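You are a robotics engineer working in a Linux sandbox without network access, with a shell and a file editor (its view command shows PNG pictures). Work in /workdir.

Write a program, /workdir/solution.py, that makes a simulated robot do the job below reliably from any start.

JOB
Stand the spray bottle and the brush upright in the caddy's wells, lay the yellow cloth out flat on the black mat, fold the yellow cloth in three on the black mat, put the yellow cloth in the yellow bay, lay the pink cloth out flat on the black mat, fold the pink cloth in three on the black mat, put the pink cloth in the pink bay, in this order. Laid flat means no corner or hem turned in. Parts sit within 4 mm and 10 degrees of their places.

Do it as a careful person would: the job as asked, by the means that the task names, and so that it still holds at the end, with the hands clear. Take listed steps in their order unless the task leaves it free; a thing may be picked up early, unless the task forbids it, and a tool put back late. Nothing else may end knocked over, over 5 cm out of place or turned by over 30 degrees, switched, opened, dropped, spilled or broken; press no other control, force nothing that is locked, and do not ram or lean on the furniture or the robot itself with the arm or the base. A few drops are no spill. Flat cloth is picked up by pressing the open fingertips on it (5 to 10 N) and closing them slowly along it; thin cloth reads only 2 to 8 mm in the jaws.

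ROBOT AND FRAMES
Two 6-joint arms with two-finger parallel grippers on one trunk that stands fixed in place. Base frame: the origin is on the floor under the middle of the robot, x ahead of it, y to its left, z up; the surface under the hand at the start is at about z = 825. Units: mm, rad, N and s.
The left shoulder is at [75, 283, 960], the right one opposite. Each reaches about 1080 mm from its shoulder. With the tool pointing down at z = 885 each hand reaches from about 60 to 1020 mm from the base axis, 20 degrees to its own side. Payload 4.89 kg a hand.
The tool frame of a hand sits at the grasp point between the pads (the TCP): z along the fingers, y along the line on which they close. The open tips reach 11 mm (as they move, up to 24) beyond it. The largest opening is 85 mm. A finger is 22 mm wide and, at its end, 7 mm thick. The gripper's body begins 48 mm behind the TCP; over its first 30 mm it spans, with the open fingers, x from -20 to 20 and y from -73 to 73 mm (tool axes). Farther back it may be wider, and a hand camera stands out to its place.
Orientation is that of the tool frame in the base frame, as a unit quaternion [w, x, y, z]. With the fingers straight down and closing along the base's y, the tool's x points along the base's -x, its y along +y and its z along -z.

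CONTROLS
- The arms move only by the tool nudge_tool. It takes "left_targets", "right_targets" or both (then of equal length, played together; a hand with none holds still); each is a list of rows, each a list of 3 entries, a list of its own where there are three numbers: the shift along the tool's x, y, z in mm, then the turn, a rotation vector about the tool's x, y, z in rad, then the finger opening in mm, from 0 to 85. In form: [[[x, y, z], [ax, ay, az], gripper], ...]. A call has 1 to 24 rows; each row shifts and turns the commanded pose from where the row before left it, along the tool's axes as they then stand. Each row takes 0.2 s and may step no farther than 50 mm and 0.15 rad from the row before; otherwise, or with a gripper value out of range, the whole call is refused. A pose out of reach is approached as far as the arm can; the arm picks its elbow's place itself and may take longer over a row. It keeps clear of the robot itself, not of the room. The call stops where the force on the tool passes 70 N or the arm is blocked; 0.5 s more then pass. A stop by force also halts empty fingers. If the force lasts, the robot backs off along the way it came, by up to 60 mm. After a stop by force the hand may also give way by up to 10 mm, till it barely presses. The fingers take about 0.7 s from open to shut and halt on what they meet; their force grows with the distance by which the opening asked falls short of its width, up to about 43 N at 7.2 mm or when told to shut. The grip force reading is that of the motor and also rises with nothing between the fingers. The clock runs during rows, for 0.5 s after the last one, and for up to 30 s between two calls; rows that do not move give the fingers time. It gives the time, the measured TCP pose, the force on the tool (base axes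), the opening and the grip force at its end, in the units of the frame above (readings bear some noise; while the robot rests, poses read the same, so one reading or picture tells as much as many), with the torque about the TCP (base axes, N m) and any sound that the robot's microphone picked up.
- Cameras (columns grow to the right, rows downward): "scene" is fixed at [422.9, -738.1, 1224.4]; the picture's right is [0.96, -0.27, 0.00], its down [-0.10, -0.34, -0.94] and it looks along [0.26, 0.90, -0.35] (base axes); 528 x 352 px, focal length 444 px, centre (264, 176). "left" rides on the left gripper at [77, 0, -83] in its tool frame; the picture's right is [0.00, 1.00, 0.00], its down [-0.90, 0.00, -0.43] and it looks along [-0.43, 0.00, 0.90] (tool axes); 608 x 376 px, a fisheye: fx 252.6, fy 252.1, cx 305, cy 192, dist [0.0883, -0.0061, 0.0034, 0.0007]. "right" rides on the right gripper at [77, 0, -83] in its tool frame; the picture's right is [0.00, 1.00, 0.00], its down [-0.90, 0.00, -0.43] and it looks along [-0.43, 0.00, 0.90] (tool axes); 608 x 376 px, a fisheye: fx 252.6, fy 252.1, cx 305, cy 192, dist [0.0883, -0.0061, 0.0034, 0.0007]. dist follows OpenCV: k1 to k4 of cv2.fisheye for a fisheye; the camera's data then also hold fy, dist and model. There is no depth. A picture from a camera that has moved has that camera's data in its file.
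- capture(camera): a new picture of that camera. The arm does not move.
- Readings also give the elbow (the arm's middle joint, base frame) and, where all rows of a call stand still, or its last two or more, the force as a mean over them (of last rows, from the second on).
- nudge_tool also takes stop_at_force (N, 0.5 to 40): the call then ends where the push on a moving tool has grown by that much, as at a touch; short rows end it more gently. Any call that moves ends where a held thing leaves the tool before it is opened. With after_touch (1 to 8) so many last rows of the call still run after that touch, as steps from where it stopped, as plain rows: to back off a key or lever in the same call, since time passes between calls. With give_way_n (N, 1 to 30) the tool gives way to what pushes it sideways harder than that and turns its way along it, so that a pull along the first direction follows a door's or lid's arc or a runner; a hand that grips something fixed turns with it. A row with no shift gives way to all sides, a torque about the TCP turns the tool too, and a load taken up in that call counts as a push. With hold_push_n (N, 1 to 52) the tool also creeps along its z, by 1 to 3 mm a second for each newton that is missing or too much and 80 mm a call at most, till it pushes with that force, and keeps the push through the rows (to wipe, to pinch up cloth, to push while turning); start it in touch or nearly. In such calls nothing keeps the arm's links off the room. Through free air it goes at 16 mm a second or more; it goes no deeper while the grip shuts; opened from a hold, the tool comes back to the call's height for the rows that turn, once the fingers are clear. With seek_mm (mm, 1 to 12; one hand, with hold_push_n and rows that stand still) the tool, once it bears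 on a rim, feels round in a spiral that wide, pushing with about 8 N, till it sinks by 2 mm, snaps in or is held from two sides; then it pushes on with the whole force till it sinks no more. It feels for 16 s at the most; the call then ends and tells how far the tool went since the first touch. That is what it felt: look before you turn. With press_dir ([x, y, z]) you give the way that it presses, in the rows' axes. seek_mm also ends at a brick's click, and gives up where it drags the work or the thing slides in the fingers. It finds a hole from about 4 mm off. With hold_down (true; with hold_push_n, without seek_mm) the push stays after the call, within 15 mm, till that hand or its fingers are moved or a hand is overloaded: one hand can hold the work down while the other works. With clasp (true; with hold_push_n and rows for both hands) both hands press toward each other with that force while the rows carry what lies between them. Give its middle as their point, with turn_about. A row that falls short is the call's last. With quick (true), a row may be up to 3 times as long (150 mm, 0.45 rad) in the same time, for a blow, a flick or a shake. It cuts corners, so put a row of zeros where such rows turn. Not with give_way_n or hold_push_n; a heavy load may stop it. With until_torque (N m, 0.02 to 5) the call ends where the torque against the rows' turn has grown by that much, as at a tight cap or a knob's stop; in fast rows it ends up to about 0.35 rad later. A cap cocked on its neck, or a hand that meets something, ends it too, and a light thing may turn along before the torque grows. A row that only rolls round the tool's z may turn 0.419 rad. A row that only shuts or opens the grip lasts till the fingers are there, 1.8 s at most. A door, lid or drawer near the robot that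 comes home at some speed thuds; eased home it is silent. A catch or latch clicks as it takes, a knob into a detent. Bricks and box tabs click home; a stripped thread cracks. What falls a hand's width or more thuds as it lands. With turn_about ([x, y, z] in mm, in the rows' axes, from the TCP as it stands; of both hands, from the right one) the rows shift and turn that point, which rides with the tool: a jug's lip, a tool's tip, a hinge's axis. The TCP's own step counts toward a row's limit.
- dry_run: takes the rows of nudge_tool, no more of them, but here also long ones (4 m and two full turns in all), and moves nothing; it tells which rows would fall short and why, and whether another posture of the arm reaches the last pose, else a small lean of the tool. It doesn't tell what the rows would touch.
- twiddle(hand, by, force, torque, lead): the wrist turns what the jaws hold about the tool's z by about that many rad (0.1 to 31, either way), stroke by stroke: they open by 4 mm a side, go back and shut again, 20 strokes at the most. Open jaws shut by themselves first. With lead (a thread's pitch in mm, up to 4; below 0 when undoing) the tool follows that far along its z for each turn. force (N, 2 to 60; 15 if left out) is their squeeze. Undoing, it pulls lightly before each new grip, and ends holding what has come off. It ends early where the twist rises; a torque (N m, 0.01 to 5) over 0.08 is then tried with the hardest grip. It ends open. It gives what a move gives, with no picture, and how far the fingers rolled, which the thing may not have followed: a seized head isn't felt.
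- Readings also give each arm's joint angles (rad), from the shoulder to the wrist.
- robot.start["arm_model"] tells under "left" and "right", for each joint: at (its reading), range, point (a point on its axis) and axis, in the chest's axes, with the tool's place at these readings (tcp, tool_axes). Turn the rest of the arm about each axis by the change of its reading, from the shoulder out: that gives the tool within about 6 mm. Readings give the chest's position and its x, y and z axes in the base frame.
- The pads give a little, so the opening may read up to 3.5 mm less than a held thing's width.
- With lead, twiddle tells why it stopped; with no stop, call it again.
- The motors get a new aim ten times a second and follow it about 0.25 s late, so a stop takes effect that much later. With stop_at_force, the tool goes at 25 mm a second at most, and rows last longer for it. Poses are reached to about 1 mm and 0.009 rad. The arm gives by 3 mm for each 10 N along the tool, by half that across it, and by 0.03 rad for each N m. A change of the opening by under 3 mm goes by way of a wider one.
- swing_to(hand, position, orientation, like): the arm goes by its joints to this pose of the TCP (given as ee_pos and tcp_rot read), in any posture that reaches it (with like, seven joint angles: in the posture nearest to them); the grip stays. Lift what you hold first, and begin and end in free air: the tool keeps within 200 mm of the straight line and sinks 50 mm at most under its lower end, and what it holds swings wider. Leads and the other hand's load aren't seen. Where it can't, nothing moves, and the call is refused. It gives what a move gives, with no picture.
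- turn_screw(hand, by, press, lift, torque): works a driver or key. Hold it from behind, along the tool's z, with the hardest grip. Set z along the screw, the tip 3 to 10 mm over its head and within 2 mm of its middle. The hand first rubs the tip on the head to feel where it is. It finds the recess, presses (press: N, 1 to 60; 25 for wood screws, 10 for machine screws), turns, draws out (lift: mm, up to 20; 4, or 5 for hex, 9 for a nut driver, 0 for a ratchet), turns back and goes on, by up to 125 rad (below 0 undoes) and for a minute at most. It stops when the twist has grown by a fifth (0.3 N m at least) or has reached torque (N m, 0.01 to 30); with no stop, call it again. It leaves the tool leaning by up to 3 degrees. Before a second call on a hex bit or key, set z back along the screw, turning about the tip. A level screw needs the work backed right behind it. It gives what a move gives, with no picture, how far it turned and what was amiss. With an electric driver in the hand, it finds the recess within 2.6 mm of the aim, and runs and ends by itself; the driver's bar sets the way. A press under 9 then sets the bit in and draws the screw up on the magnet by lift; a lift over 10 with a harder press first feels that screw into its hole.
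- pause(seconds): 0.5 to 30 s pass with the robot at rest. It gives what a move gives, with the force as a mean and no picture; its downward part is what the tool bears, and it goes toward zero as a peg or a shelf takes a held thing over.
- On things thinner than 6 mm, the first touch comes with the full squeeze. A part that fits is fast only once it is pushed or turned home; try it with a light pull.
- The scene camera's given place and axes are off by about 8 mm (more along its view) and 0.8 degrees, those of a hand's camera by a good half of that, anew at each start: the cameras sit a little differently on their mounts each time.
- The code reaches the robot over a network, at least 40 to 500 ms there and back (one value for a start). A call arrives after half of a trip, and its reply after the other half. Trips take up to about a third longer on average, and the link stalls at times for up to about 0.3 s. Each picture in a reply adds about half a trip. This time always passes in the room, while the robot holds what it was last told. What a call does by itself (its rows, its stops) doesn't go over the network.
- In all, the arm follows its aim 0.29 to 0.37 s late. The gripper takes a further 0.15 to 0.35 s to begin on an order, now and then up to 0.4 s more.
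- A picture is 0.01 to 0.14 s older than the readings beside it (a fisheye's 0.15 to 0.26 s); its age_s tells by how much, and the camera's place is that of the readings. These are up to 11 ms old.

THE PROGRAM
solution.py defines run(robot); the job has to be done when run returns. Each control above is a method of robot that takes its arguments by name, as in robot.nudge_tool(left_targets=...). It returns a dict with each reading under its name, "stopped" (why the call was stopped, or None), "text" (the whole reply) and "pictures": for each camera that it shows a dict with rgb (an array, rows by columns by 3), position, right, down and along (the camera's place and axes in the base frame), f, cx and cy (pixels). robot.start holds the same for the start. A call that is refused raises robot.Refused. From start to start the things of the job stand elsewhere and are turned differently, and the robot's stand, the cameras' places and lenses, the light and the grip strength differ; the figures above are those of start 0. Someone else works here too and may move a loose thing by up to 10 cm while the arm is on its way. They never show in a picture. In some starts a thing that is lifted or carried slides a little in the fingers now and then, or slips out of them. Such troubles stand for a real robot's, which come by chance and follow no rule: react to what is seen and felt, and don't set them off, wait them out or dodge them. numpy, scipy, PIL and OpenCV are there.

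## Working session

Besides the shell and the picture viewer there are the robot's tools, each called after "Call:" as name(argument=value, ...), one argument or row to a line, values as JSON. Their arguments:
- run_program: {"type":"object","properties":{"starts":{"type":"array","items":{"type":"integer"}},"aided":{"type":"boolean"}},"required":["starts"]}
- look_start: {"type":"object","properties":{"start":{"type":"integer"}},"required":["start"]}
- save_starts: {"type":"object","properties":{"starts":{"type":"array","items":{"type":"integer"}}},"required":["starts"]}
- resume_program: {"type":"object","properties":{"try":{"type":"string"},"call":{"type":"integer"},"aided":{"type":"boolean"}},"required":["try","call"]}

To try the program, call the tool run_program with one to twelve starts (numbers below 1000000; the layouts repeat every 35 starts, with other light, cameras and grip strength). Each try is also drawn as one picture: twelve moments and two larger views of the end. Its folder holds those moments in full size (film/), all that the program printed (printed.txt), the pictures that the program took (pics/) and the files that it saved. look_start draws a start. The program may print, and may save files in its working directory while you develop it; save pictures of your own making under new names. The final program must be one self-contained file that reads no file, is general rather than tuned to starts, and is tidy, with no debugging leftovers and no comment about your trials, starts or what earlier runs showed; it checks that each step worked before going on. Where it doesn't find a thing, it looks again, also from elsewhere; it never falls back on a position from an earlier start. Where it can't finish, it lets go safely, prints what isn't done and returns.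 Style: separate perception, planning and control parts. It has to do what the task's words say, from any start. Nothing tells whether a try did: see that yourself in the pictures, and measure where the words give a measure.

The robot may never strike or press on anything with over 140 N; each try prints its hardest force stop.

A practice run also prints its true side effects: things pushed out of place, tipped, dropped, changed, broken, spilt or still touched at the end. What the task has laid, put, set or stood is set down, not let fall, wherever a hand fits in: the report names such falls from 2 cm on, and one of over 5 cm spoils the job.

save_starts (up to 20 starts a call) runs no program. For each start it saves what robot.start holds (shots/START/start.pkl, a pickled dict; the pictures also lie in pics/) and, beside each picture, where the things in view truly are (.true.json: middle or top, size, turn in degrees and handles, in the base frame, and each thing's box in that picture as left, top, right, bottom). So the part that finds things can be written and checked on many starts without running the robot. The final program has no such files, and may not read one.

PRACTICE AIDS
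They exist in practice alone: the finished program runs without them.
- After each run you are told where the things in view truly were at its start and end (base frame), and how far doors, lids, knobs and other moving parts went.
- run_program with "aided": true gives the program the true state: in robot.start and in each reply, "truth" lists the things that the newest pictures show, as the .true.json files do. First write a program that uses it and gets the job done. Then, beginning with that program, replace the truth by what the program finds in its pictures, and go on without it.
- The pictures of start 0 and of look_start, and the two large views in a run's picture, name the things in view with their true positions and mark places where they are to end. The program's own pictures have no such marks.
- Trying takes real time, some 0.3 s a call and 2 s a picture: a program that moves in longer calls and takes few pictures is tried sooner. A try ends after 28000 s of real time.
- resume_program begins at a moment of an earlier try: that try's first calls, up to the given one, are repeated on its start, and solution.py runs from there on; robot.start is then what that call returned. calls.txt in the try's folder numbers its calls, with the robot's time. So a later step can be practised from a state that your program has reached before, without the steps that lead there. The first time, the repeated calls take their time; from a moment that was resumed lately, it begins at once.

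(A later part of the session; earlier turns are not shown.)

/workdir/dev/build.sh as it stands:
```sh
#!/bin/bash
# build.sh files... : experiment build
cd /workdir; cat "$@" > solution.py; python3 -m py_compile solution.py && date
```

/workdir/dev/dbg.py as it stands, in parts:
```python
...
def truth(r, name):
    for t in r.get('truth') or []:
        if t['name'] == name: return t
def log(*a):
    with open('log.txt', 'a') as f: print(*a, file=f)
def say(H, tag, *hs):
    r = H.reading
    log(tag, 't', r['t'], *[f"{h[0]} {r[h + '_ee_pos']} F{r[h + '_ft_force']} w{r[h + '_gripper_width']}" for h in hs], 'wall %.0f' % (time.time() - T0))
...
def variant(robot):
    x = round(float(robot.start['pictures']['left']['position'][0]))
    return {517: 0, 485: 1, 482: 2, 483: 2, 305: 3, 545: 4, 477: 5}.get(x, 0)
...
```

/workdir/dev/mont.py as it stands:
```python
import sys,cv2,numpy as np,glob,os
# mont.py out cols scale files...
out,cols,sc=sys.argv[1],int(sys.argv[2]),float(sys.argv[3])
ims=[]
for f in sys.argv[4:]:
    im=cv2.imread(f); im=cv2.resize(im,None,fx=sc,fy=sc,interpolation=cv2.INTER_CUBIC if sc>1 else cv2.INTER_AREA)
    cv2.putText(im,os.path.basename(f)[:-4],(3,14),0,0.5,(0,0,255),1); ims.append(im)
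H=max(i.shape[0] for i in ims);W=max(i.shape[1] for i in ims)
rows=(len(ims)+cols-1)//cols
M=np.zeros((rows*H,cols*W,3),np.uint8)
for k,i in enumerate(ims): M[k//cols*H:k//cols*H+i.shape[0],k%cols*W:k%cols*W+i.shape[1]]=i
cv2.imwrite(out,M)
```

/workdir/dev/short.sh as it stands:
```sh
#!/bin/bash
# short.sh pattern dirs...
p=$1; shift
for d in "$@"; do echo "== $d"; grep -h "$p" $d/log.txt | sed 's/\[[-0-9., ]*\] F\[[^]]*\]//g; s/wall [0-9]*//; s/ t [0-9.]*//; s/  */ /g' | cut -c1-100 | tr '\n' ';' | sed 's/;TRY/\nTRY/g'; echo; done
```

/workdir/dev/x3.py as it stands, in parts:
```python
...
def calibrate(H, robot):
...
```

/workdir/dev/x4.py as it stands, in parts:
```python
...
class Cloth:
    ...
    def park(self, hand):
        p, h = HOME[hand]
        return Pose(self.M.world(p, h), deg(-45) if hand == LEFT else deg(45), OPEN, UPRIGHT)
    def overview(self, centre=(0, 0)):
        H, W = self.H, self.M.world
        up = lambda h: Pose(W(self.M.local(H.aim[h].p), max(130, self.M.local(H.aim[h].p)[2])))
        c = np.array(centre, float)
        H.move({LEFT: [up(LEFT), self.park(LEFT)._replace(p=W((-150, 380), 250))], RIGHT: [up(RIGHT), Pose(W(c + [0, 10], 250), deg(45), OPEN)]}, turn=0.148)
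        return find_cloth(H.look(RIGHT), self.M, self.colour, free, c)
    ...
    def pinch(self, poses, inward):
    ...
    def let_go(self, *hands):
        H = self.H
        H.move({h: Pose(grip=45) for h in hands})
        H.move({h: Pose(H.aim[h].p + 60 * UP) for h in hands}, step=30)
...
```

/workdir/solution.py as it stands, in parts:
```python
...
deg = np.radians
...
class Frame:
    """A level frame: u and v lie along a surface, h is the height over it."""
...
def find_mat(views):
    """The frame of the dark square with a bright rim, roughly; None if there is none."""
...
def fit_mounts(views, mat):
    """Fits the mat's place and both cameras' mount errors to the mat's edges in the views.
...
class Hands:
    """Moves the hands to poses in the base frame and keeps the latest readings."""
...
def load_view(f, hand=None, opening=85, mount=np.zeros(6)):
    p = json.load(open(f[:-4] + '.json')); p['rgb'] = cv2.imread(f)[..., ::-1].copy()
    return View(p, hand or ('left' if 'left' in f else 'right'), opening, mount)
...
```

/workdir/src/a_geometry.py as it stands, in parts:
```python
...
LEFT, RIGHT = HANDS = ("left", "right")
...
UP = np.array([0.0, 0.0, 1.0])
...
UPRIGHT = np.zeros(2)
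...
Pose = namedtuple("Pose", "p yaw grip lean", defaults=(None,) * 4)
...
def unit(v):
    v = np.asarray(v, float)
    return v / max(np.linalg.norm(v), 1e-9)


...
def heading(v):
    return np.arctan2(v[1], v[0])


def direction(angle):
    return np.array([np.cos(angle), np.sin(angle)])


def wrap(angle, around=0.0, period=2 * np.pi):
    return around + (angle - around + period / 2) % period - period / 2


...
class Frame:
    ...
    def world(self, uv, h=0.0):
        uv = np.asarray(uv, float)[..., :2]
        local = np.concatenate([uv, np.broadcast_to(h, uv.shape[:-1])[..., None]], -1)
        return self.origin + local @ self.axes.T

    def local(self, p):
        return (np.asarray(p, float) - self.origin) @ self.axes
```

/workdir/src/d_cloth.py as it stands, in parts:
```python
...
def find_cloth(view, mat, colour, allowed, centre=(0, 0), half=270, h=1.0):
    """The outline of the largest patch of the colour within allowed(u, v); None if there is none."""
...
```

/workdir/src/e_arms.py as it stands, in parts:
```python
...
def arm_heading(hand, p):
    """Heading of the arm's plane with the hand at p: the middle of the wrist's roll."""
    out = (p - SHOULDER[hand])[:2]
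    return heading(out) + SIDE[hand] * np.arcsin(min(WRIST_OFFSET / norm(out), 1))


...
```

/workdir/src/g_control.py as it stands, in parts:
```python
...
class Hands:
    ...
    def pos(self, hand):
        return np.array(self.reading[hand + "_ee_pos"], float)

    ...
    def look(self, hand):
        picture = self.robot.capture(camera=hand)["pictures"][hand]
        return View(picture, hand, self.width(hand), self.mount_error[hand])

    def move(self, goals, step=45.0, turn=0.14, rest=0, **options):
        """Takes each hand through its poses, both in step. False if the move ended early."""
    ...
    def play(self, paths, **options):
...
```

View /tmp/m.jpg

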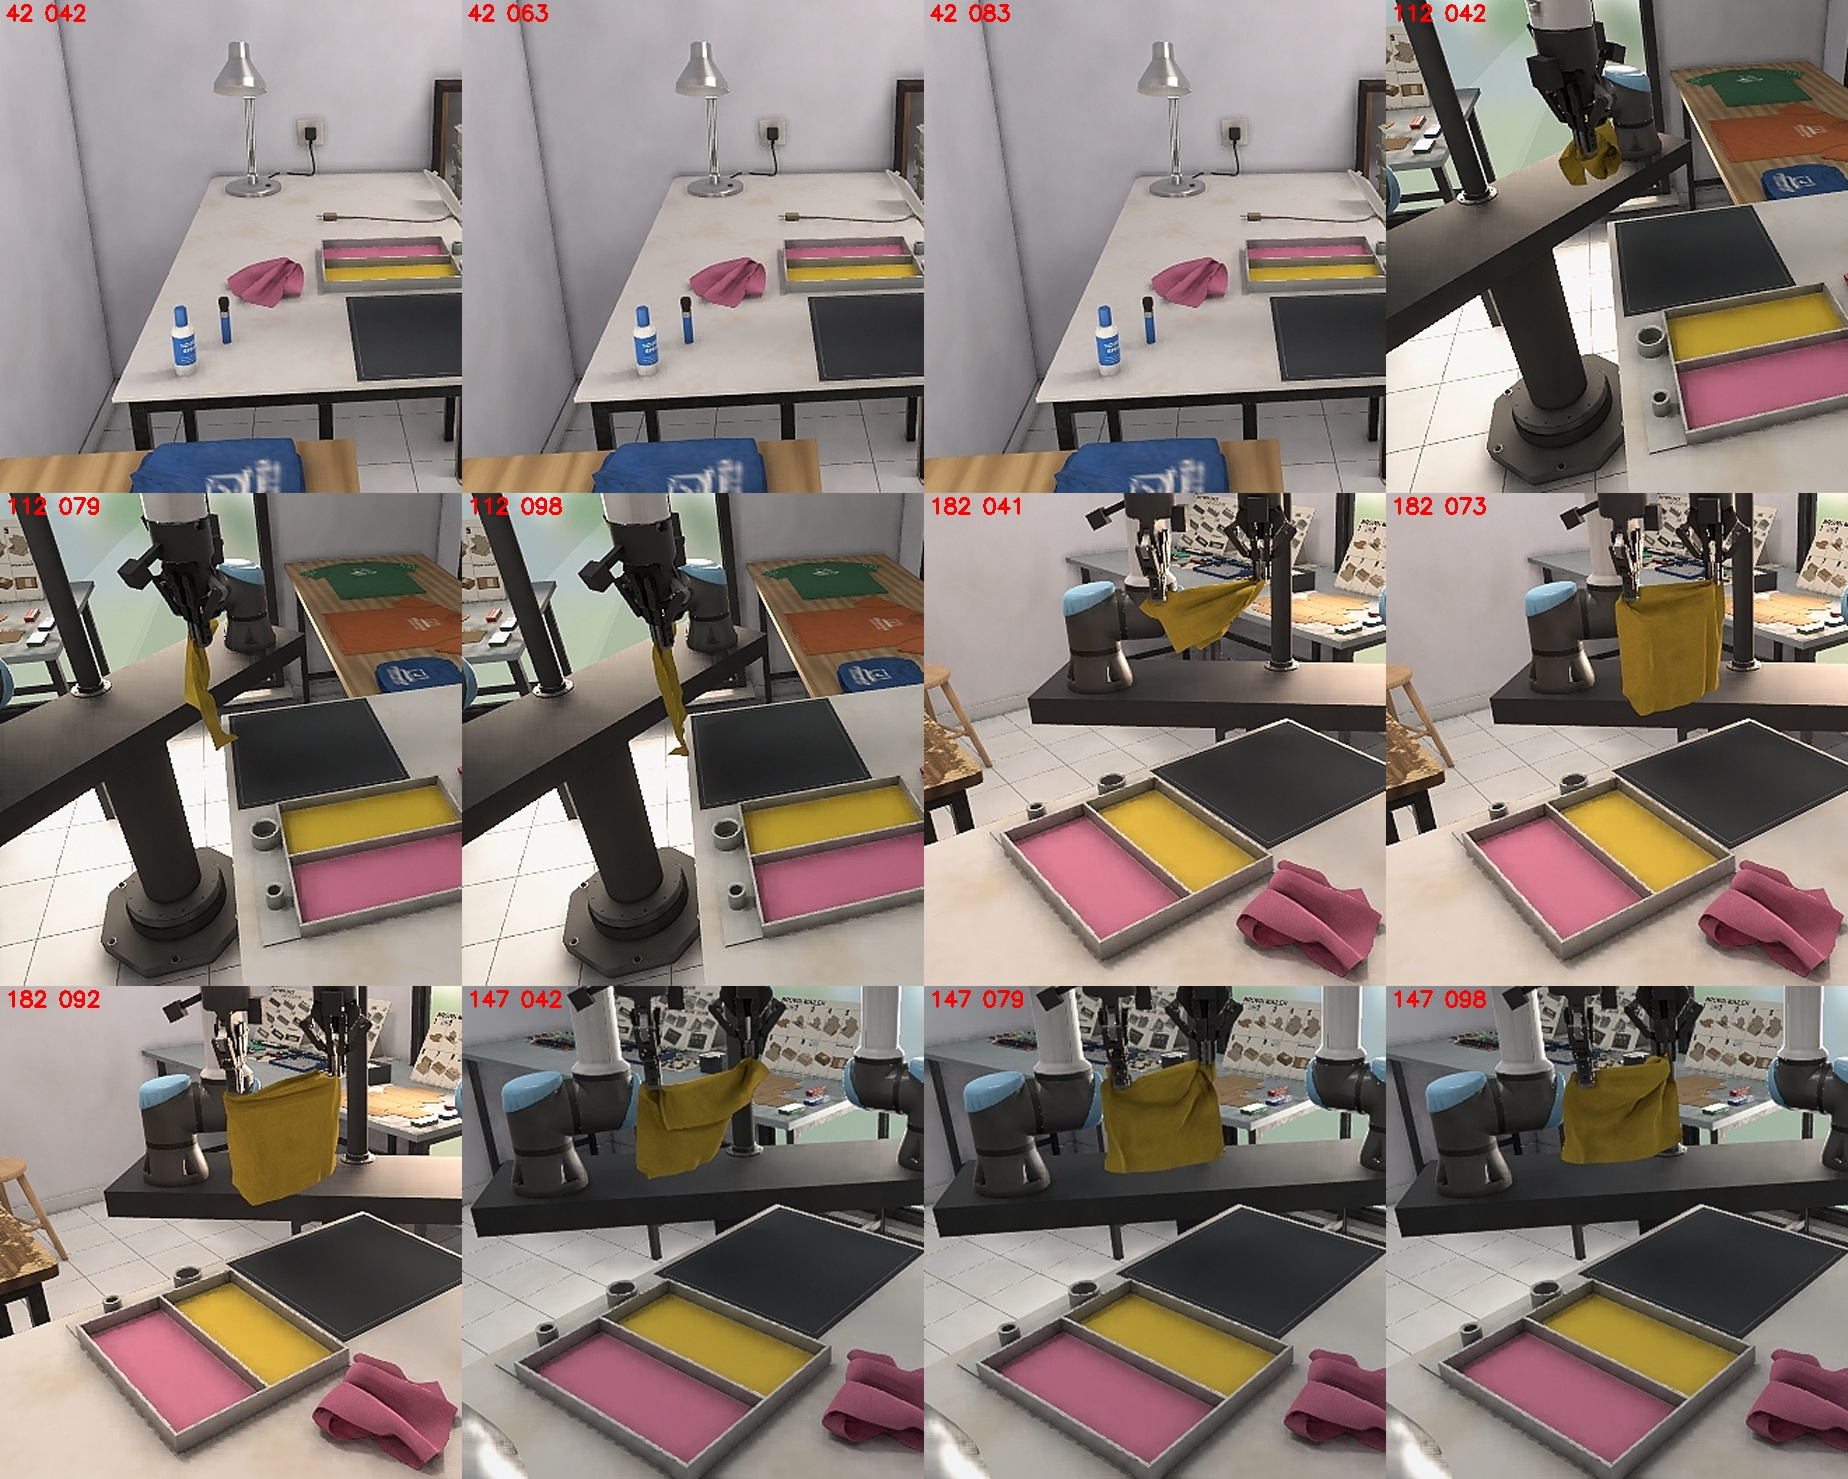

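```bash
cd /workdir && tail -4 runs/010_start42/calls.txt | cut -c1-150; grep -h "^mat\|^end" -A1 runs/010_start42/log.txt | cut -c1-300; cat >> dev/x3.py <<'EOF'
def resumed(robot, origin, yaw, mounts, grips=None):
    r = robot.start
    if 'left_ee_pos' not in r: r = robot.pause(seconds=0.5)
    class R: start = r
    H = Hands(R); H.robot = robot
    H.mount_error = {h: np.array(m) for h, m in zip(HANDS, mounts)}
    for h, g in (grips or {}).items(): H.aim[h] = H.aim[h]._replace(grip=g)
    return H, Frame(origin, deg(yaw))
EOF
sed -i 's/^    log(.mat., M.origin, np.degrees(M.yaw), H.mount_error, sc); say(H, .cal.)/    log("CAL", M.origin.round(2).tolist(), ",", round(float(np.degrees(M.yaw)), 3), ",", [H.mount_error[h].round(5).tolist() for h in HANDS], "#", sc); say(H, "cal")/' dev/x3.py; cat > /tmp/t.py <<'EOF'
exec(open('/workdir/solution.py').read())
import glob
d='/workdir/runs/010_start42/pics/'
fs=sorted(glob.glob(d+'*left.png')+glob.glob(d+'*right.png'))[:6]
vs=[load_view(f) for f in fs]; M=find_mat(vs[:2]); M,me,sc=fit_mounts(vs,M)
print(M.origin.round(2).tolist(), ",", round(float(np.degrees(M.yaw)), 3), ",", [me[h].round(5).tolist() for h in HANDS])
EOF
python3 /tmp/t.py
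```

```text
78 168.3 s nudge_tool
79 171.5 s nudge_tool
80 171.7 s capture
81 172.8 s capture
mat [540.51  41.87 827.  ] -45.10188105589566 {'left': array([-0.29,  4.24, -4.22, -0.  , -0.01, -0.01]), 'right': array([-6.44,  2.24,  9.03,  0.  ,  0.02,  0.01])} 0.11991523763128142
cal t 21.7 wall 57
--
end t 171.5 wall 767
{'name': 'yellow cloth', 'centre': [541.0, 72.0, 831.0], 'corners': [[710.0, 66.0, 834.0], [576.0, 195.0, 841.0], [377.0, 77.0, 828.0], [516.0, -74.0, 835.0]], 'top_z': 863.0}
[540.51, 41.87, 827.0] , -45.102 , [[-0.28663, 4.24357, -4.21733, -0.00373, -0.00821, -0.0051], [-6.44382, 2.23504, 9.02934, 0.00284, 0.01574, 0.0065]]
```

```bash
cd /workdir && cat > dev/e7.py <<'EOF'
def run(robot):
    H, M = resumed(robot, [540.51, 41.87, 827.0] , -45.102 , [[-0.28663, 4.24357, -4.21733, -0.00373, -0.00821, -0.0051], [-6.44382, 2.23504, 9.02934, 0.00284, 0.01574, 0.0065]])
    W = M.world; n = [0]
    def snap(h, tag):
        n[0] += 1; cv2.imwrite('c%02d_%s.jpg' % (n[0], tag), H.look(h).rgb[0:330, 105:505, ::-1])
    lean = lambda a, d: deg(a) * direction(M.yaw + deg(d))
    H.move({RIGHT: [Pose(W((100, -100), 150), deg(45), 85), Pose(W((75, -105), 45), M.yaw + deg(135), 85, lean(35, 135))], LEFT: [Pose(W((-130, 150), 150), deg(-90), 85), Pose(W((-105, 90), 55), M.yaw + deg(-45), 85, lean(35, -45))]})
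    snap(LEFT, 'a'); snap(RIGHT, 'a')
    robot.pause(seconds=15)
    snap(LEFT, 'b'); snap(RIGHT, 'b')
    H.move({RIGHT: Pose(W((60, 0), 80), deg(90), 0, UPRIGHT), LEFT: Pose(W((-80, 70), 80), deg(-90), 0, UPRIGHT)})
    H.move({RIGHT: Pose(W((60, 0), 24)), LEFT: Pose(W((-80, 70), 28))}); say(H, 'down', LEFT, RIGHT)
    H.move({LEFT: Pose(W((-115, 105), 28))}, step=8); snap(LEFT, 'mid')
    H.move({LEFT: Pose(W((-160, 150), 28))}, step=8); say(H, 'stroked', LEFT, RIGHT)
    H.move({LEFT: [Pose(W((-160, 150), 70)), Pose(W((-115, 100), 55), M.yaw + deg(-45), 85, lean(35, -45))]}); snap(LEFT, 'after')
    H.move({RIGHT: Pose(W((60, 0), 80))})
    C = Cloth(H, M, 'yellow', robot); C.overview()
    # lift the tucked corner by a pleat further in, and draw it inward
    C.inset, C.w, C.pin = 0, 40, 0
    inw = unit([-1, 1]); p = np.array([25, -40])
    C.pinch({RIGHT: Pose(W(p), M.yaw + deg(45), 40, UPRIGHT)}, {RIGHT: inw})
    H.move({RIGHT: Pose(W(p, 125))}); snap(RIGHT, 'hang')
    H.move({LEFT: [Pose(W((-150, 0), 200), M.yaw + deg(0)), Pose(W((-90, -140), 80), M.yaw + deg(40), 85, lean(40, 40))]}); snap(LEFT, 'hang')
    H.move({RIGHT: [Pose(W(p + 25 * -inw, 100)), Pose(W(p + 25 * inw, 50)), Pose(W(p + 25 * inw, 30))]}, step=15); snap(LEFT, 'down')
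    C.let_go(RIGHT); snap(LEFT, 'free')
    H.move({LEFT: Pose(W((-150, 0), 200), deg(-45), 85, UPRIGHT)})
    C.overview()
    log(truth(robot.capture(camera='scene'), 'yellow cloth'))
EOF
dev/build.sh src/{a_geometry,b_camera,d_cloth,e_arms,g_control}.py dev/{dbg,x3,x4,e7}.py
```

```text
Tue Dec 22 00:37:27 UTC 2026
```

Call:
resume_program(
  try="010_start42",
  call=79,
  aided=true,
)

```text
start 42: the program crashed; ended at 204 s after 14 calls; force stops 0; side effects: yellow cloth on the floor; picture: runs/011_start42/film.png
truly, at the start (base frame, mm): screen spray bottle middle [775.0, 413.0, 882.0], turned -171.0 degrees; dusting brush middle [800.0, 310.0, 867.0], turned -35.0 degrees; yellow cloth middle [748.0, 250.0, 841.0]; black mat top [541.0, 42.0, 827.0], turned -135.0 degrees; yellow bay top [749.0, -92.0, 829.0], turned -45.0 degrees; pink cloth middle [907.0, 97.0, 846.0]; pink bay top [834.0, -177.0, 829.0], turned -45.0 degrees; cleaning caddy middle [774.0, -152.0, 841.0], turned -45.0 degrees; folded blue t-shirt middle [572.0, 528.0, 771.0], turned -44.0 degrees
truly, at the end (base frame, mm): screen spray bottle middle [775.0, 413.0, 882.0], turned -171.0 degrees; dusting brush middle [800.0, 310.0, 867.0], turned -35.0 degrees; yellow cloth middle [448.0, 322.0, 19.0]; black mat top [541.0, 42.0, 827.0], turned -135.0 degrees; yellow bay top [745.0, -86.0, 829.0], turned -46.0 degrees; pink cloth middle [907.0, 97.0, 846.0]; cleaning caddy middle [769.0, -146.0, 841.0], turned -46.0 degrees; folded blue t-shirt middle [572.0, 528.0, 771.0], turned -44.0 degrees; folded blue t-shirt middle [567.0, 528.0, 750.0], turned -46.0 degrees
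Traceback (most recent call last):
  File "solution.py", line 694, in run
    C = Cloth(H, M, 'yellow', robot); C.overview()
  File "solution.py", line 558, in __init__
    self.rng = np.random.default_rng(int(robot.start['pictures']['left']['rgb'].sum()))
                                         ~~~~~~~~~~~~~~~~~~~~~~~^^^^^^^^
KeyError: 'left'
```

```bash
cd /workdir; cat runs/011_start42/log.txt | cut -c1-250; python3 dev/mont.py /tmp/m.jpg 3 1.4 runs/011_start42/c0*.jpg; grep -c . runs/011_start42/calls.txt; tail -16 runs/011_start42/calls.txt | tr '\n' ';'
```

```text
down t 194.9 l [534.5, 147.1, 855.2] F[-0.3, 0.0, -0.9] w0.0 r [582.3, -0.6, 850.8] F[-1.2, -0.9, 1.9] w0.0 wall 553
stroked t 200.0 l [532.9, 261.1, 855.0] F[-0.4, -0.2, -0.2] w0.0 r [582.3, -0.7, 850.8] F[0.7, 0.2, 0.5] w0.0 wall 565
93
78 167.6 s nudge_tool;79 170.9 s nudge_tool;80 174.8 s nudge_tool;81 175.0 s capture;82 175.3 s capture;83 191.1 s pause;84 191.3 s capture;85 191.6 s capture;86 193.7 s nudge_tool;87 194.9 s nudge_tool;88 197.2 s nudge_tool;89 197.4 s capture;90 200.0 s nudge_tool;91 202.0 s nudge_tool;92 202.2 s capture;93 203.6 s nudge_tool;
```

View /tmp/m.jpg

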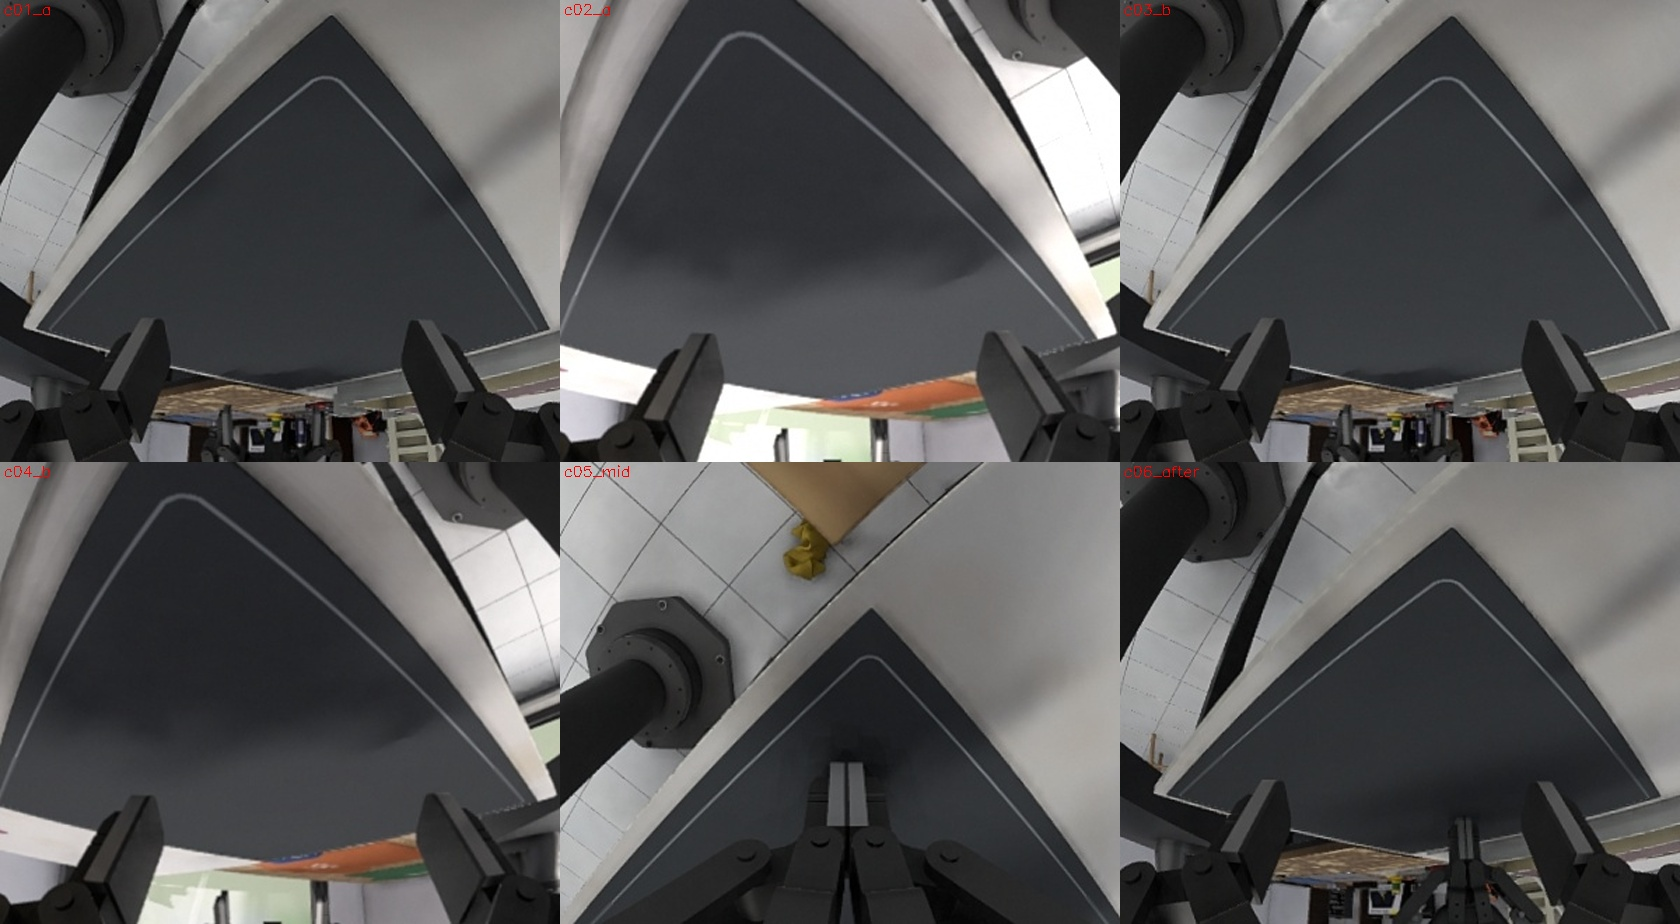

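View /workdir/runs/011_start42/film.png

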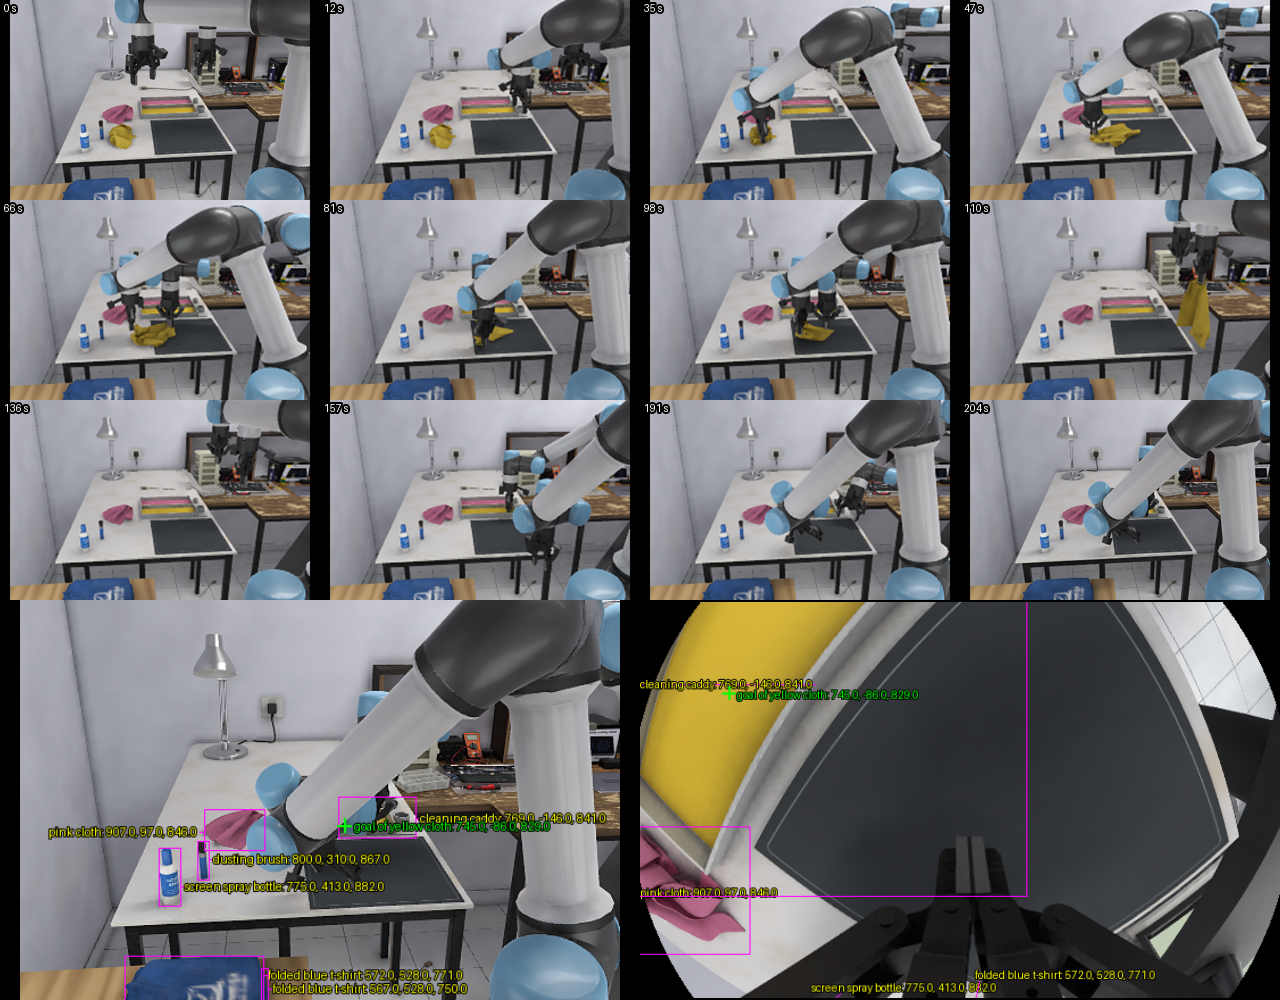

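```bash
cd /workdir && cat > dev/e8.py <<'EOF'
def release(C, inward, kind):
    H, M = C.H, C.M
    hs = list(inward); w = C.w
    d = {h: M.axes @ np.r_[inward[h], 0] for h in hs}
    at = {h: M.world(M.local(H.aim[h].p), 0) for h in hs}
    lean = deg(30) if kind == 'D' else 0
    hi = 24 + max(C.inset - C.w / 2, 0) + 6
    H.move({h: [Pose(at[h] - 8 * d[h] + hi * UP, lean=-lean * d[h][:2]), Pose(at[h] + 6 * d[h] + (27 if not lean else 26) * UP)] for h in hs}, step=8)
    if kind in 'AB':
        k = 0.5 if kind == 'A' else 0
        paths = {h: [H.aim[h]] * 2 + [H.aim[h]._replace(grip=g, p=H.aim[h].p - k * g * d[h] + [0.03 * (i % 2), 0, 0]) for i, g in enumerate(np.linspace(0, w, 9)[1:], 1)] for h in hs}
        for h in hs: paths[h] += [paths[h][-1]._replace(p=paths[h][-1].p - 3 * i * d[h]) for i in (1, 2, 3)]
        H.play(paths, hold_push_n=3)
    elif kind == 'C':
        H.play({h: [H.aim[h]._replace(grip=g, p=H.aim[h].p + 0.25 * g * d[h]) for g in np.linspace(0, 50, 6)[1:]] for h in hs})
    else:
        H.move({h: Pose(H.aim[h].p + 8 * UP, grip=45) for h in hs}, rest=3)
    H.move({h: Pose(H.aim[h].p + 45 * UP, lean=UPRIGHT) for h in hs}, step=20)
    H.move({h: Pose(grip=85) for h in hs})
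    for h in hs: C.snap(h, 'b_%s_%d_%d' % (kind, C.inset, C.w))

def run(robot):
    H = Hands(robot)
    M = calibrate(H, robot); W = M.world
    C = Cloth(H, M, 'yellow', robot)
    H.move({LEFT: Pose(W((-20, 280), 160), deg(-45)), RIGHT: C.park(RIGHT)})
    o = find_cloth(H.look(LEFT), M, 'yellow', free, (0, 290), 150, 5)
    c = min(o.corners, key=lambda c: c.at[0])
    kinds = 'ABCD'; k0 = variant(robot)
    C.inset, C.w, C.pin = 30, 40, 0
    y = M.yaw + heading(c.inward) + np.pi / 2
    C.pinch({LEFT: Pose(W(c.at + C.inset * c.inward), y, C.w, UPRIGHT)}, {LEFT: c.inward})
    q = M.local(H.pos(LEFT))
    H.move({LEFT: [Pose(W(q * 0.8, 220)), Pose(W((0, -60), 390), deg(-45)), Pose(W((0, -135), 390))]})
    H.move({LEFT: [Pose(W((0, -135), 355)), Pose(W((0, -20), 300)), Pose(W((0, 200), 70)), Pose(W((0, 215), 55))]}, step=35)
    release(C, {LEFT: np.array([0, -1.0])}, kinds[k0 % 4])
    for rep in range(7):
        o = C.overview((0, 80))
        C.n += 1
        C.inset, C.w = [(20, 40), (28, 40), (36, 40)][C.rng.integers(3)]; C.pin = C.rng.integers(2); kind = kinds[(k0 + rep + 1) % 4]
        c = max(o.corners, key=lambda c: c.sharpness + 0.2 * C.rng.random())
        log('TRY', C.n, C.inset, C.w, 'pin', C.pin, kind, c.at, round(c.sharpness, 2))
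        h = LEFT if W(c.at)[1] > 40 else RIGHT; other = RIGHT if h == LEFT else LEFT
        p = W(c.at + C.inset * c.inward)
        y = wrap(M.yaw + heading(c.inward) + np.pi / 2, arm_heading(h, p), np.pi)
        H.move({other: C.park(other)})
        if not C.pinch({h: Pose(p, y, C.w, UPRIGHT)}, {h: c.inward}):
            C.let_go(h); continue
        H.move({h: [Pose(W(c.at + 60 * c.inward, 120)), Pose(W(c.at + (C.inset - 5) * c.inward, 60))]}, step=30)
        release(C, {h: c.inward}, kind)
    C.overview((0, 80))
EOF
sed -i "s/int(robot.start\['pictures'\]\['left'\]\['rgb'\].sum())/int(H.pos(LEFT).sum() * 1000)/" dev/x4.py
dev/build.sh src/{a_geometry,b_camera,d_cloth,e_arms,g_control}.py dev/{dbg,x3,x4,e8}.py
```

```text
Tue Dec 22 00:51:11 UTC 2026
```

Call:
run_program(
  starts=[7,42,77,112],
)

```text
start 7: the program ran to its end; ended at 268 s after 110 calls; force stops 0; side effects: none; picture: runs/012_start7/film.png
truly, at the start (base frame, mm): screen spray bottle middle [775.0, 413.0, 882.0], turned -171.0 degrees; dusting brush middle [800.0, 310.0, 867.0], turned -35.0 degrees; yellow cloth middle [748.0, 250.0, 841.0]; black mat top [541.0, 42.0, 827.0], turned -135.0 degrees; yellow bay top [749.0, -93.0, 829.0], turned -45.0 degrees; pink cloth middle [907.0, 97.0, 846.0]; pink bay top [834.0, -177.0, 829.0], turned -45.0 degrees; cleaning caddy middle [774.0, -152.0, 841.0], turned -45.0 degrees; folded blue t-shirt middle [572.0, 528.0, 771.0], turned -44.0 degrees; folded blue t-shirt middle [567.0, 528.0, 750.0], turned -46.0 degrees
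truly, at the end (base frame, mm): screen spray bottle middle [775.0, 413.0, 882.0], turned -171.0 degrees; dusting brush middle [800.0, 310.0, 867.0], turned -35.0 degrees; yellow cloth middle [660.0, 167.0, 832.0]; black mat top [541.0, 42.0, 827.0], turned -135.0 degrees; yellow bay top [749.0, -93.0, 829.0], turned -45.0 degrees; pink cloth middle [907.0, 97.0, 846.0]; pink bay top [834.0, -177.0, 829.0], turned -45.0 degrees; folded blue t-shirt middle [572.0, 528.0, 771.0], turned -44.0 degrees; folded blue t-shirt middle [567.0, 528.0, 750.0], turned -46.0 degrees; cleaning caddy middle [774.0, -152.0, 841.0], turned -45.0 degrees

start 42: the program ran to its end; ended at 258 s after 110 calls; force stops 0; side effects: none; picture: runs/012_start42/film.png
truly, at the start (base frame, mm): screen spray bottle middle [775.0, 413.0, 882.0], turned -171.0 degrees; dusting brush middle [800.0, 310.0, 867.0], turned -35.0 degrees; yellow cloth middle [748.0, 250.0, 841.0]; black mat top [541.0, 42.0, 827.0], turned -135.0 degrees; yellow bay top [749.0, -92.0, 829.0], turned -45.0 degrees; pink cloth middle [907.0, 97.0, 846.0]; pink bay top [834.0, -177.0, 829.0], turned -45.0 degrees; cleaning caddy middle [774.0, -152.0, 841.0], turned -45.0 degrees; folded blue t-shirt middle [572.0, 528.0, 771.0], turned -44.0 degrees
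truly, at the end (base frame, mm): screen spray bottle middle [775.0, 413.0, 882.0], turned -171.0 degrees; dusting brush middle [800.0, 310.0, 867.0], turned -35.0 degrees; yellow cloth middle [656.0, 111.0, 834.0]; black mat top [541.0, 42.0, 827.0], turned -135.0 degrees; yellow bay top [749.0, -92.0, 829.0], turned -45.0 degrees; pink cloth middle [907.0, 97.0, 846.0]; pink bay top [834.0, -177.0, 829.0], turned -45.0 degrees; folded blue t-shirt middle [572.0, 528.0, 771.0], turned -44.0 degrees; folded blue t-shirt middle [567.0, 528.0, 750.0], turned -46.0 degrees; cleaning caddy middle [774.0, -152.0, 841.0], turned -45.0 degrees

start 77: the program ran to its end; ended at 240 s after 114 calls; force stops 0; side effects: none; picture: runs/012_start77/film.png
truly, at the start (base frame, mm): screen spray bottle middle [775.0, 413.0, 882.0], turned -171.0 degrees; dusting brush middle [800.0, 310.0, 867.0], turned -35.0 degrees; yellow cloth middle [748.0, 250.0, 841.0]; black mat top [541.0, 42.0, 827.0], turned -135.0 degrees; yellow bay top [749.0, -92.0, 829.0], turned -45.0 degrees; pink cloth middle [907.0, 97.0, 846.0]; pink bay top [834.0, -177.0, 829.0], turned -45.0 degrees; cleaning caddy middle [774.0, -152.0, 841.0], turned -45.0 degrees
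truly, at the end (base frame, mm): screen spray bottle middle [775.0, 413.0, 882.0], turned -171.0 degrees; dusting brush middle [800.0, 310.0, 867.0], turned -35.0 degrees; yellow cloth middle [588.0, 111.0, 832.0]; black mat top [541.0, 42.0, 827.0], turned -135.0 degrees; yellow bay top [749.0, -92.0, 829.0], turned -45.0 degrees; pink cloth middle [907.0, 97.0, 846.0]; pink bay top [834.0, -177.0, 829.0], turned -45.0 degrees; folded blue t-shirt middle [572.0, 528.0, 771.0], turned -44.0 degrees; folded blue t-shirt middle [567.0, 528.0, 750.0], turned -46.0 degrees; cleaning caddy middle [774.0, -152.0, 841.0], turned -45.0 degrees

start 112: the program ran to its end; ended at 257 s after 114 calls; force stops 0; side effects: none; picture: runs/012_start112/film.png
truly, at the start (base frame, mm): screen spray bottle middle [775.0, 413.0, 882.0], turned -171.0 degrees; dusting brush middle [800.0, 310.0, 867.0], turned -35.0 degrees; yellow cloth middle [748.0, 250.0, 841.0]; black mat top [541.0, 42.0, 827.0], turned -135.0 degrees; yellow bay top [749.0, -92.0, 829.0], turned -45.0 degrees; pink cloth middle [907.0, 97.0, 846.0]; pink bay top [834.0, -177.0, 829.0], turned -45.0 degrees; cleaning caddy middle [774.0, -152.0, 841.0], turned -45.0 degrees; folded blue t-shirt middle [572.0, 528.0, 771.0], turned -44.0 degrees; folded blue t-shirt middle [567.0, 528.0, 750.0], turned -46.0 degrees; orange t-shirt middle [342.0, 894.0, 742.0]
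truly, at the end (base frame, mm): screen spray bottle middle [775.0, 413.0, 882.0], turned -171.0 degrees; dusting brush middle [800.0, 310.0, 867.0], turned -35.0 degrees; yellow cloth middle [660.0, 168.0, 835.0]; black mat top [541.0, 42.0, 827.0], turned -135.0 degrees; yellow bay top [749.0, -92.0, 829.0], turned -45.0 degrees; pink cloth middle [907.0, 97.0, 846.0]; pink bay top [834.0, -177.0, 829.0], turned -45.0 degrees; folded blue t-shirt middle [572.0, 528.0, 771.0], turned -44.0 degrees; folded blue t-shirt middle [567.0, 528.0, 750.0], turned -46.0 degrees; cleaning caddy middle [774.0, -152.0, 841.0], turned -45.0 degrees
```

```bash
cd /workdir; python3 dev/mont.py /tmp/m.jpg 8 0.8 runs/012_start{7,42,77,112}/s*_b_*.jpg;  dev/short.sh "TRY\|lifted\|SHORT\|REFUSED" runs/012_start{7,42,77,112} | sed 's/\[[^]]*\]//g' | tr '\n' ' ' | sed 's/==/\n==/g; s/lifted//g; s/  */ /g'
```

```text
== runs/012_start7 TRY 1 inset 18 w 40 pin 1 rel 0; l w2.4 TRY 2 28 40 pin 1 B 0.56; l w1.3 TRY 3 20 40 pin 1 C 0.49; l w2.2 TRY 4 36 40 pin 0 D 0.81; l w2.4 TRY 5 36 40 pin 0 A 0.48; l w0.0 TRY 6 28 40 pin 0 B 0.52; l w2.5 TRY 7 28 40 pin 1 C 0.72; l w1.6 TRY 8 20 40 pin 1 D 0.77; l w1.9 ; 
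== runs/012_start42 TRY 1 inset 15 w 30 pin 1 rel 2; l w2.6 TRY 2 20 40 pin 1 C 0.7; l w2.9 TRY 3 36 40 pin 0 D 0.47; l w0.1 TRY 4 36 40 pin 0 A 0.51; l w2.8 TRY 5 36 40 pin 0 B 0.52; r w2.4 TRY 6 20 40 pin 1 C 0.65; l w3.7 TRY 7 36 40 pin 0 D 0.46; r w2.7 TRY 8 20 40 pin 1 A 0.77; r w3.0 ; 
== runs/012_start77 TRY 1 inset 18 w 40 pin 0 rel 2; l w2.1 TRY 2 28 40 pin 0 D 0.32; r w2.3 TRY 3 28 40 pin 0 A 0.7; l w2.4 TRY 4 28 40 pin 1 B 0.38; r w2.3 TRY 5 20 40 pin 1 C 0.97; l w2.9 TRY 6 20 40 pin 1 D 0.38; l w1.9 TRY 7 20 40 pin 1 A 0.55; l w1.9 TRY 8 36 40 pin 0 B 0.45; r w2.9 ; 
== runs/012_start112 TRY 1 inset 18 w 40 pin 1 rel 1; l w2.5 TRY 2 28 40 pin 1 A 0.51; l w1.7 TRY 3 36 40 pin 1 B 0.67; l w2.7 TRY 4 28 40 pin 1 C 0.55; l w3.4 TRY 5 36 40 pin 1 D 0.64; l w2.6 TRY 6 36 40 pin 1 A 0.47; l w3.8 TRY 7 20 40 pin 0 B 0.56; l w8.0 TRY 8 28 40 pin 0 C 0.87; l w2.8 ; 
```

View /tmp/m.jpg

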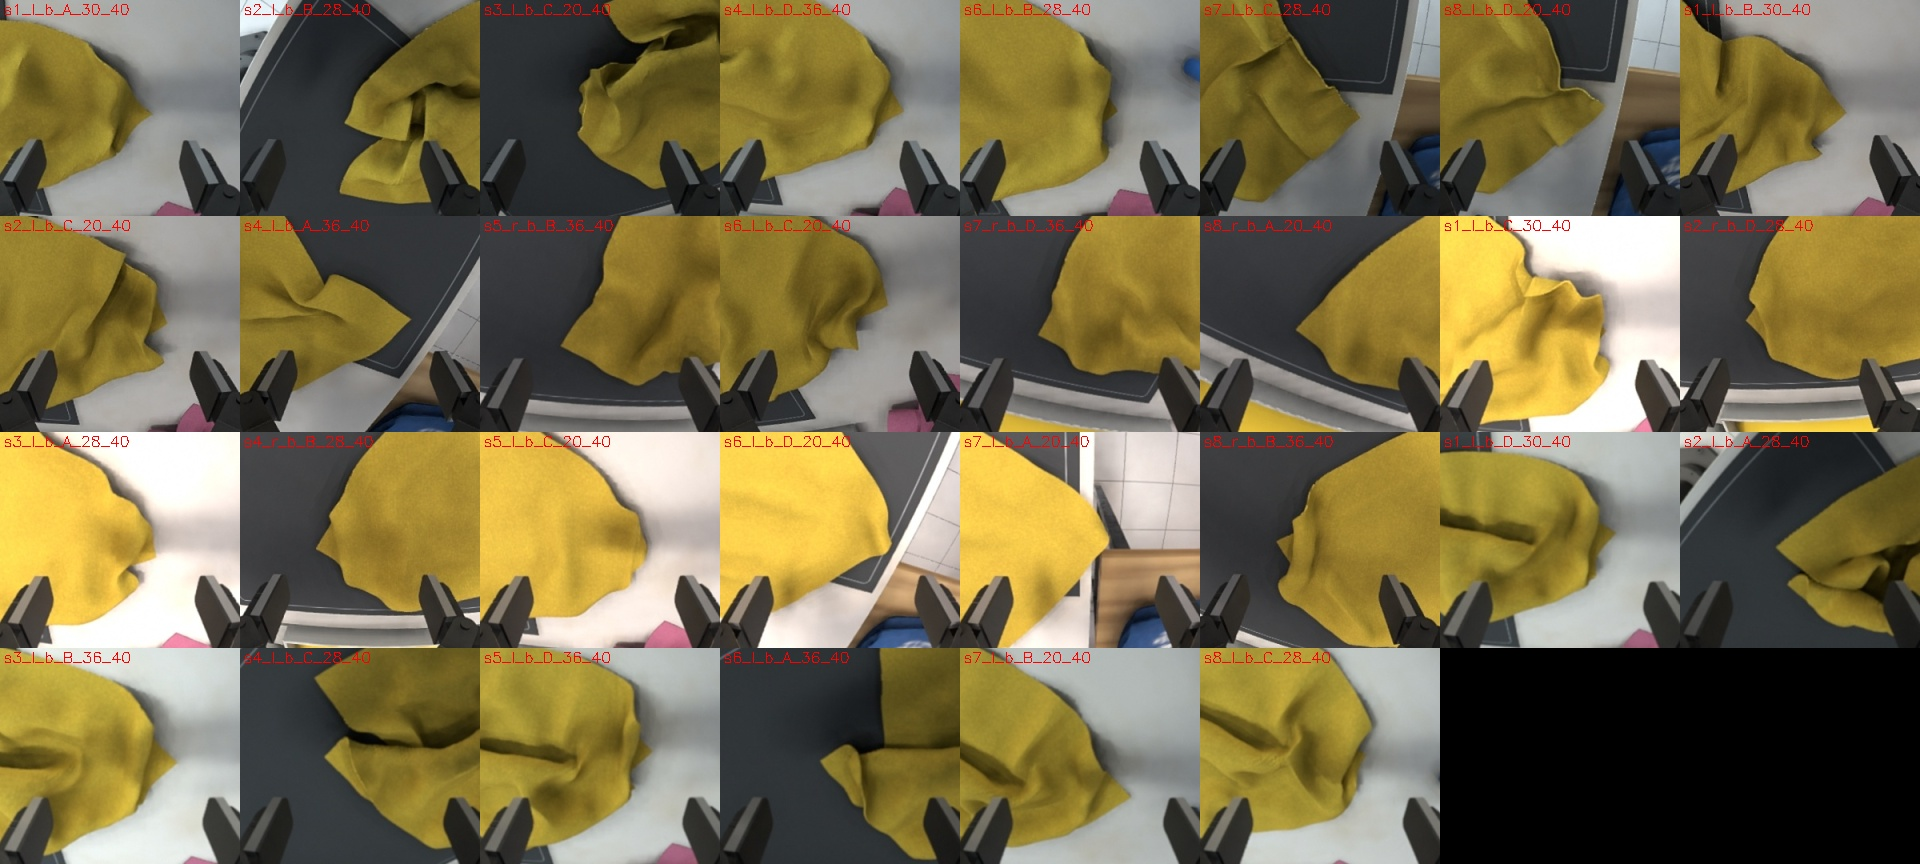

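```bash
cd /workdir && python3 - <<'EOF'
import cv2,numpy as np,glob
a=[cv2.resize(cv2.imread(f'runs/010_start112/pics/{k}_scene.png')[80:200,110:190],None,fx=5,fy=5,interpolation=cv2.INTER_CUBIC) for k in ('079','098')]
a+=[cv2.resize(cv2.imread(f'runs/010_start182/pics/{k}_scene.png')[50:170,145:265],None,fx=5,fy=5,interpolation=cv2.INTER_CUBIC) for k in ('073','092')]
cv2.imwrite('/tmp/m.jpg',np.hstack(a))
EOF
```

```text
(no output)
```

View /tmp/m.jpg

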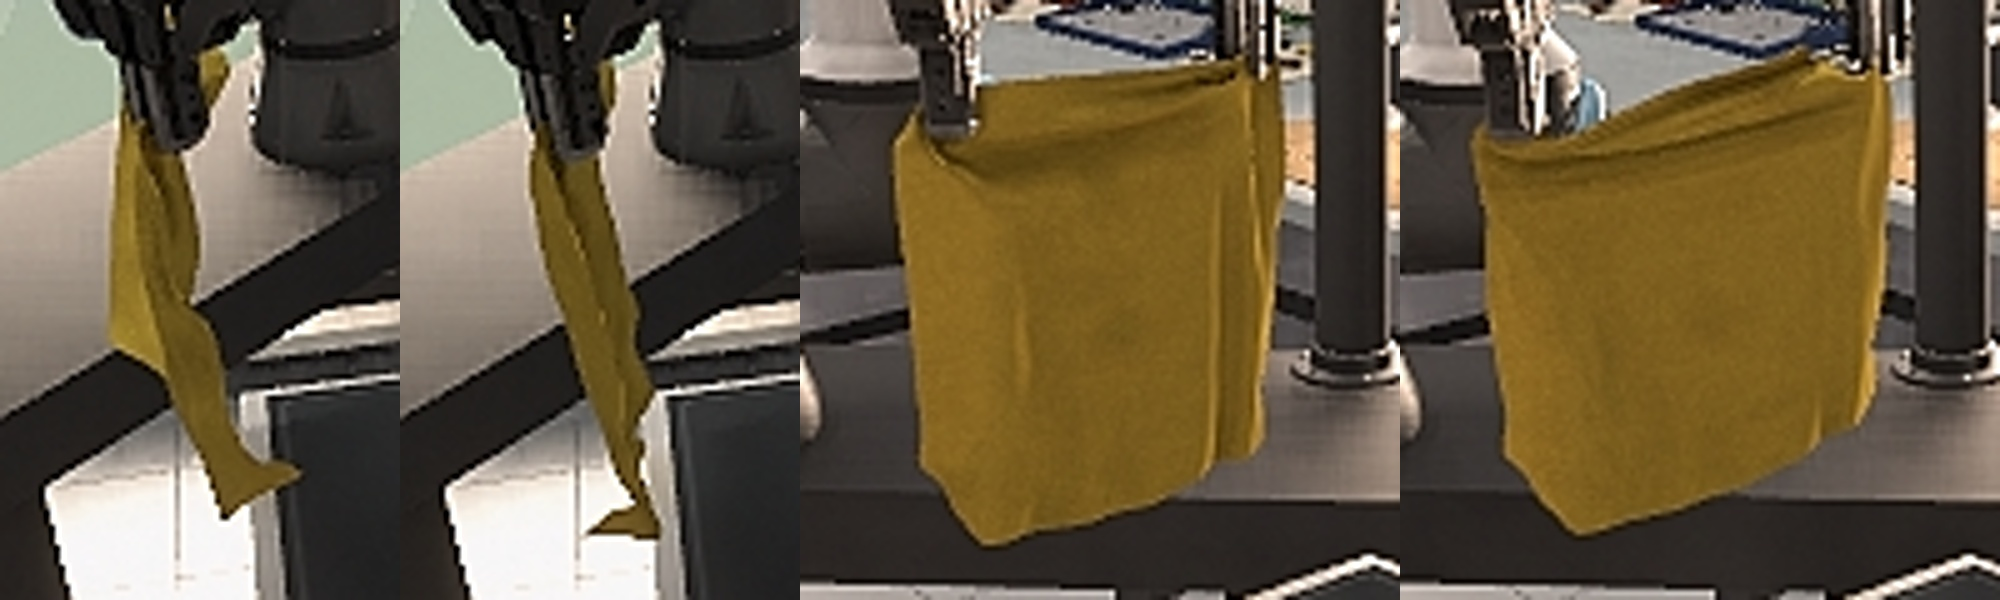

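```bash
cd /workdir && python3 - <<'EOF'
import cv2,numpy as np
ims=[]
for k in (2,9):
    ims.append(np.hstack([cv2.resize(cv2.imread(f'runs/012_start{s}/top_0{k}.jpg')[80:1000,140:940],(400,460),interpolation=cv2.INTER_AREA) for s in (7,42,77,112)]))
cv2.imwrite('/tmp/m.jpg',np.vstack(ims))
EOF
```

```text
(no output)
```

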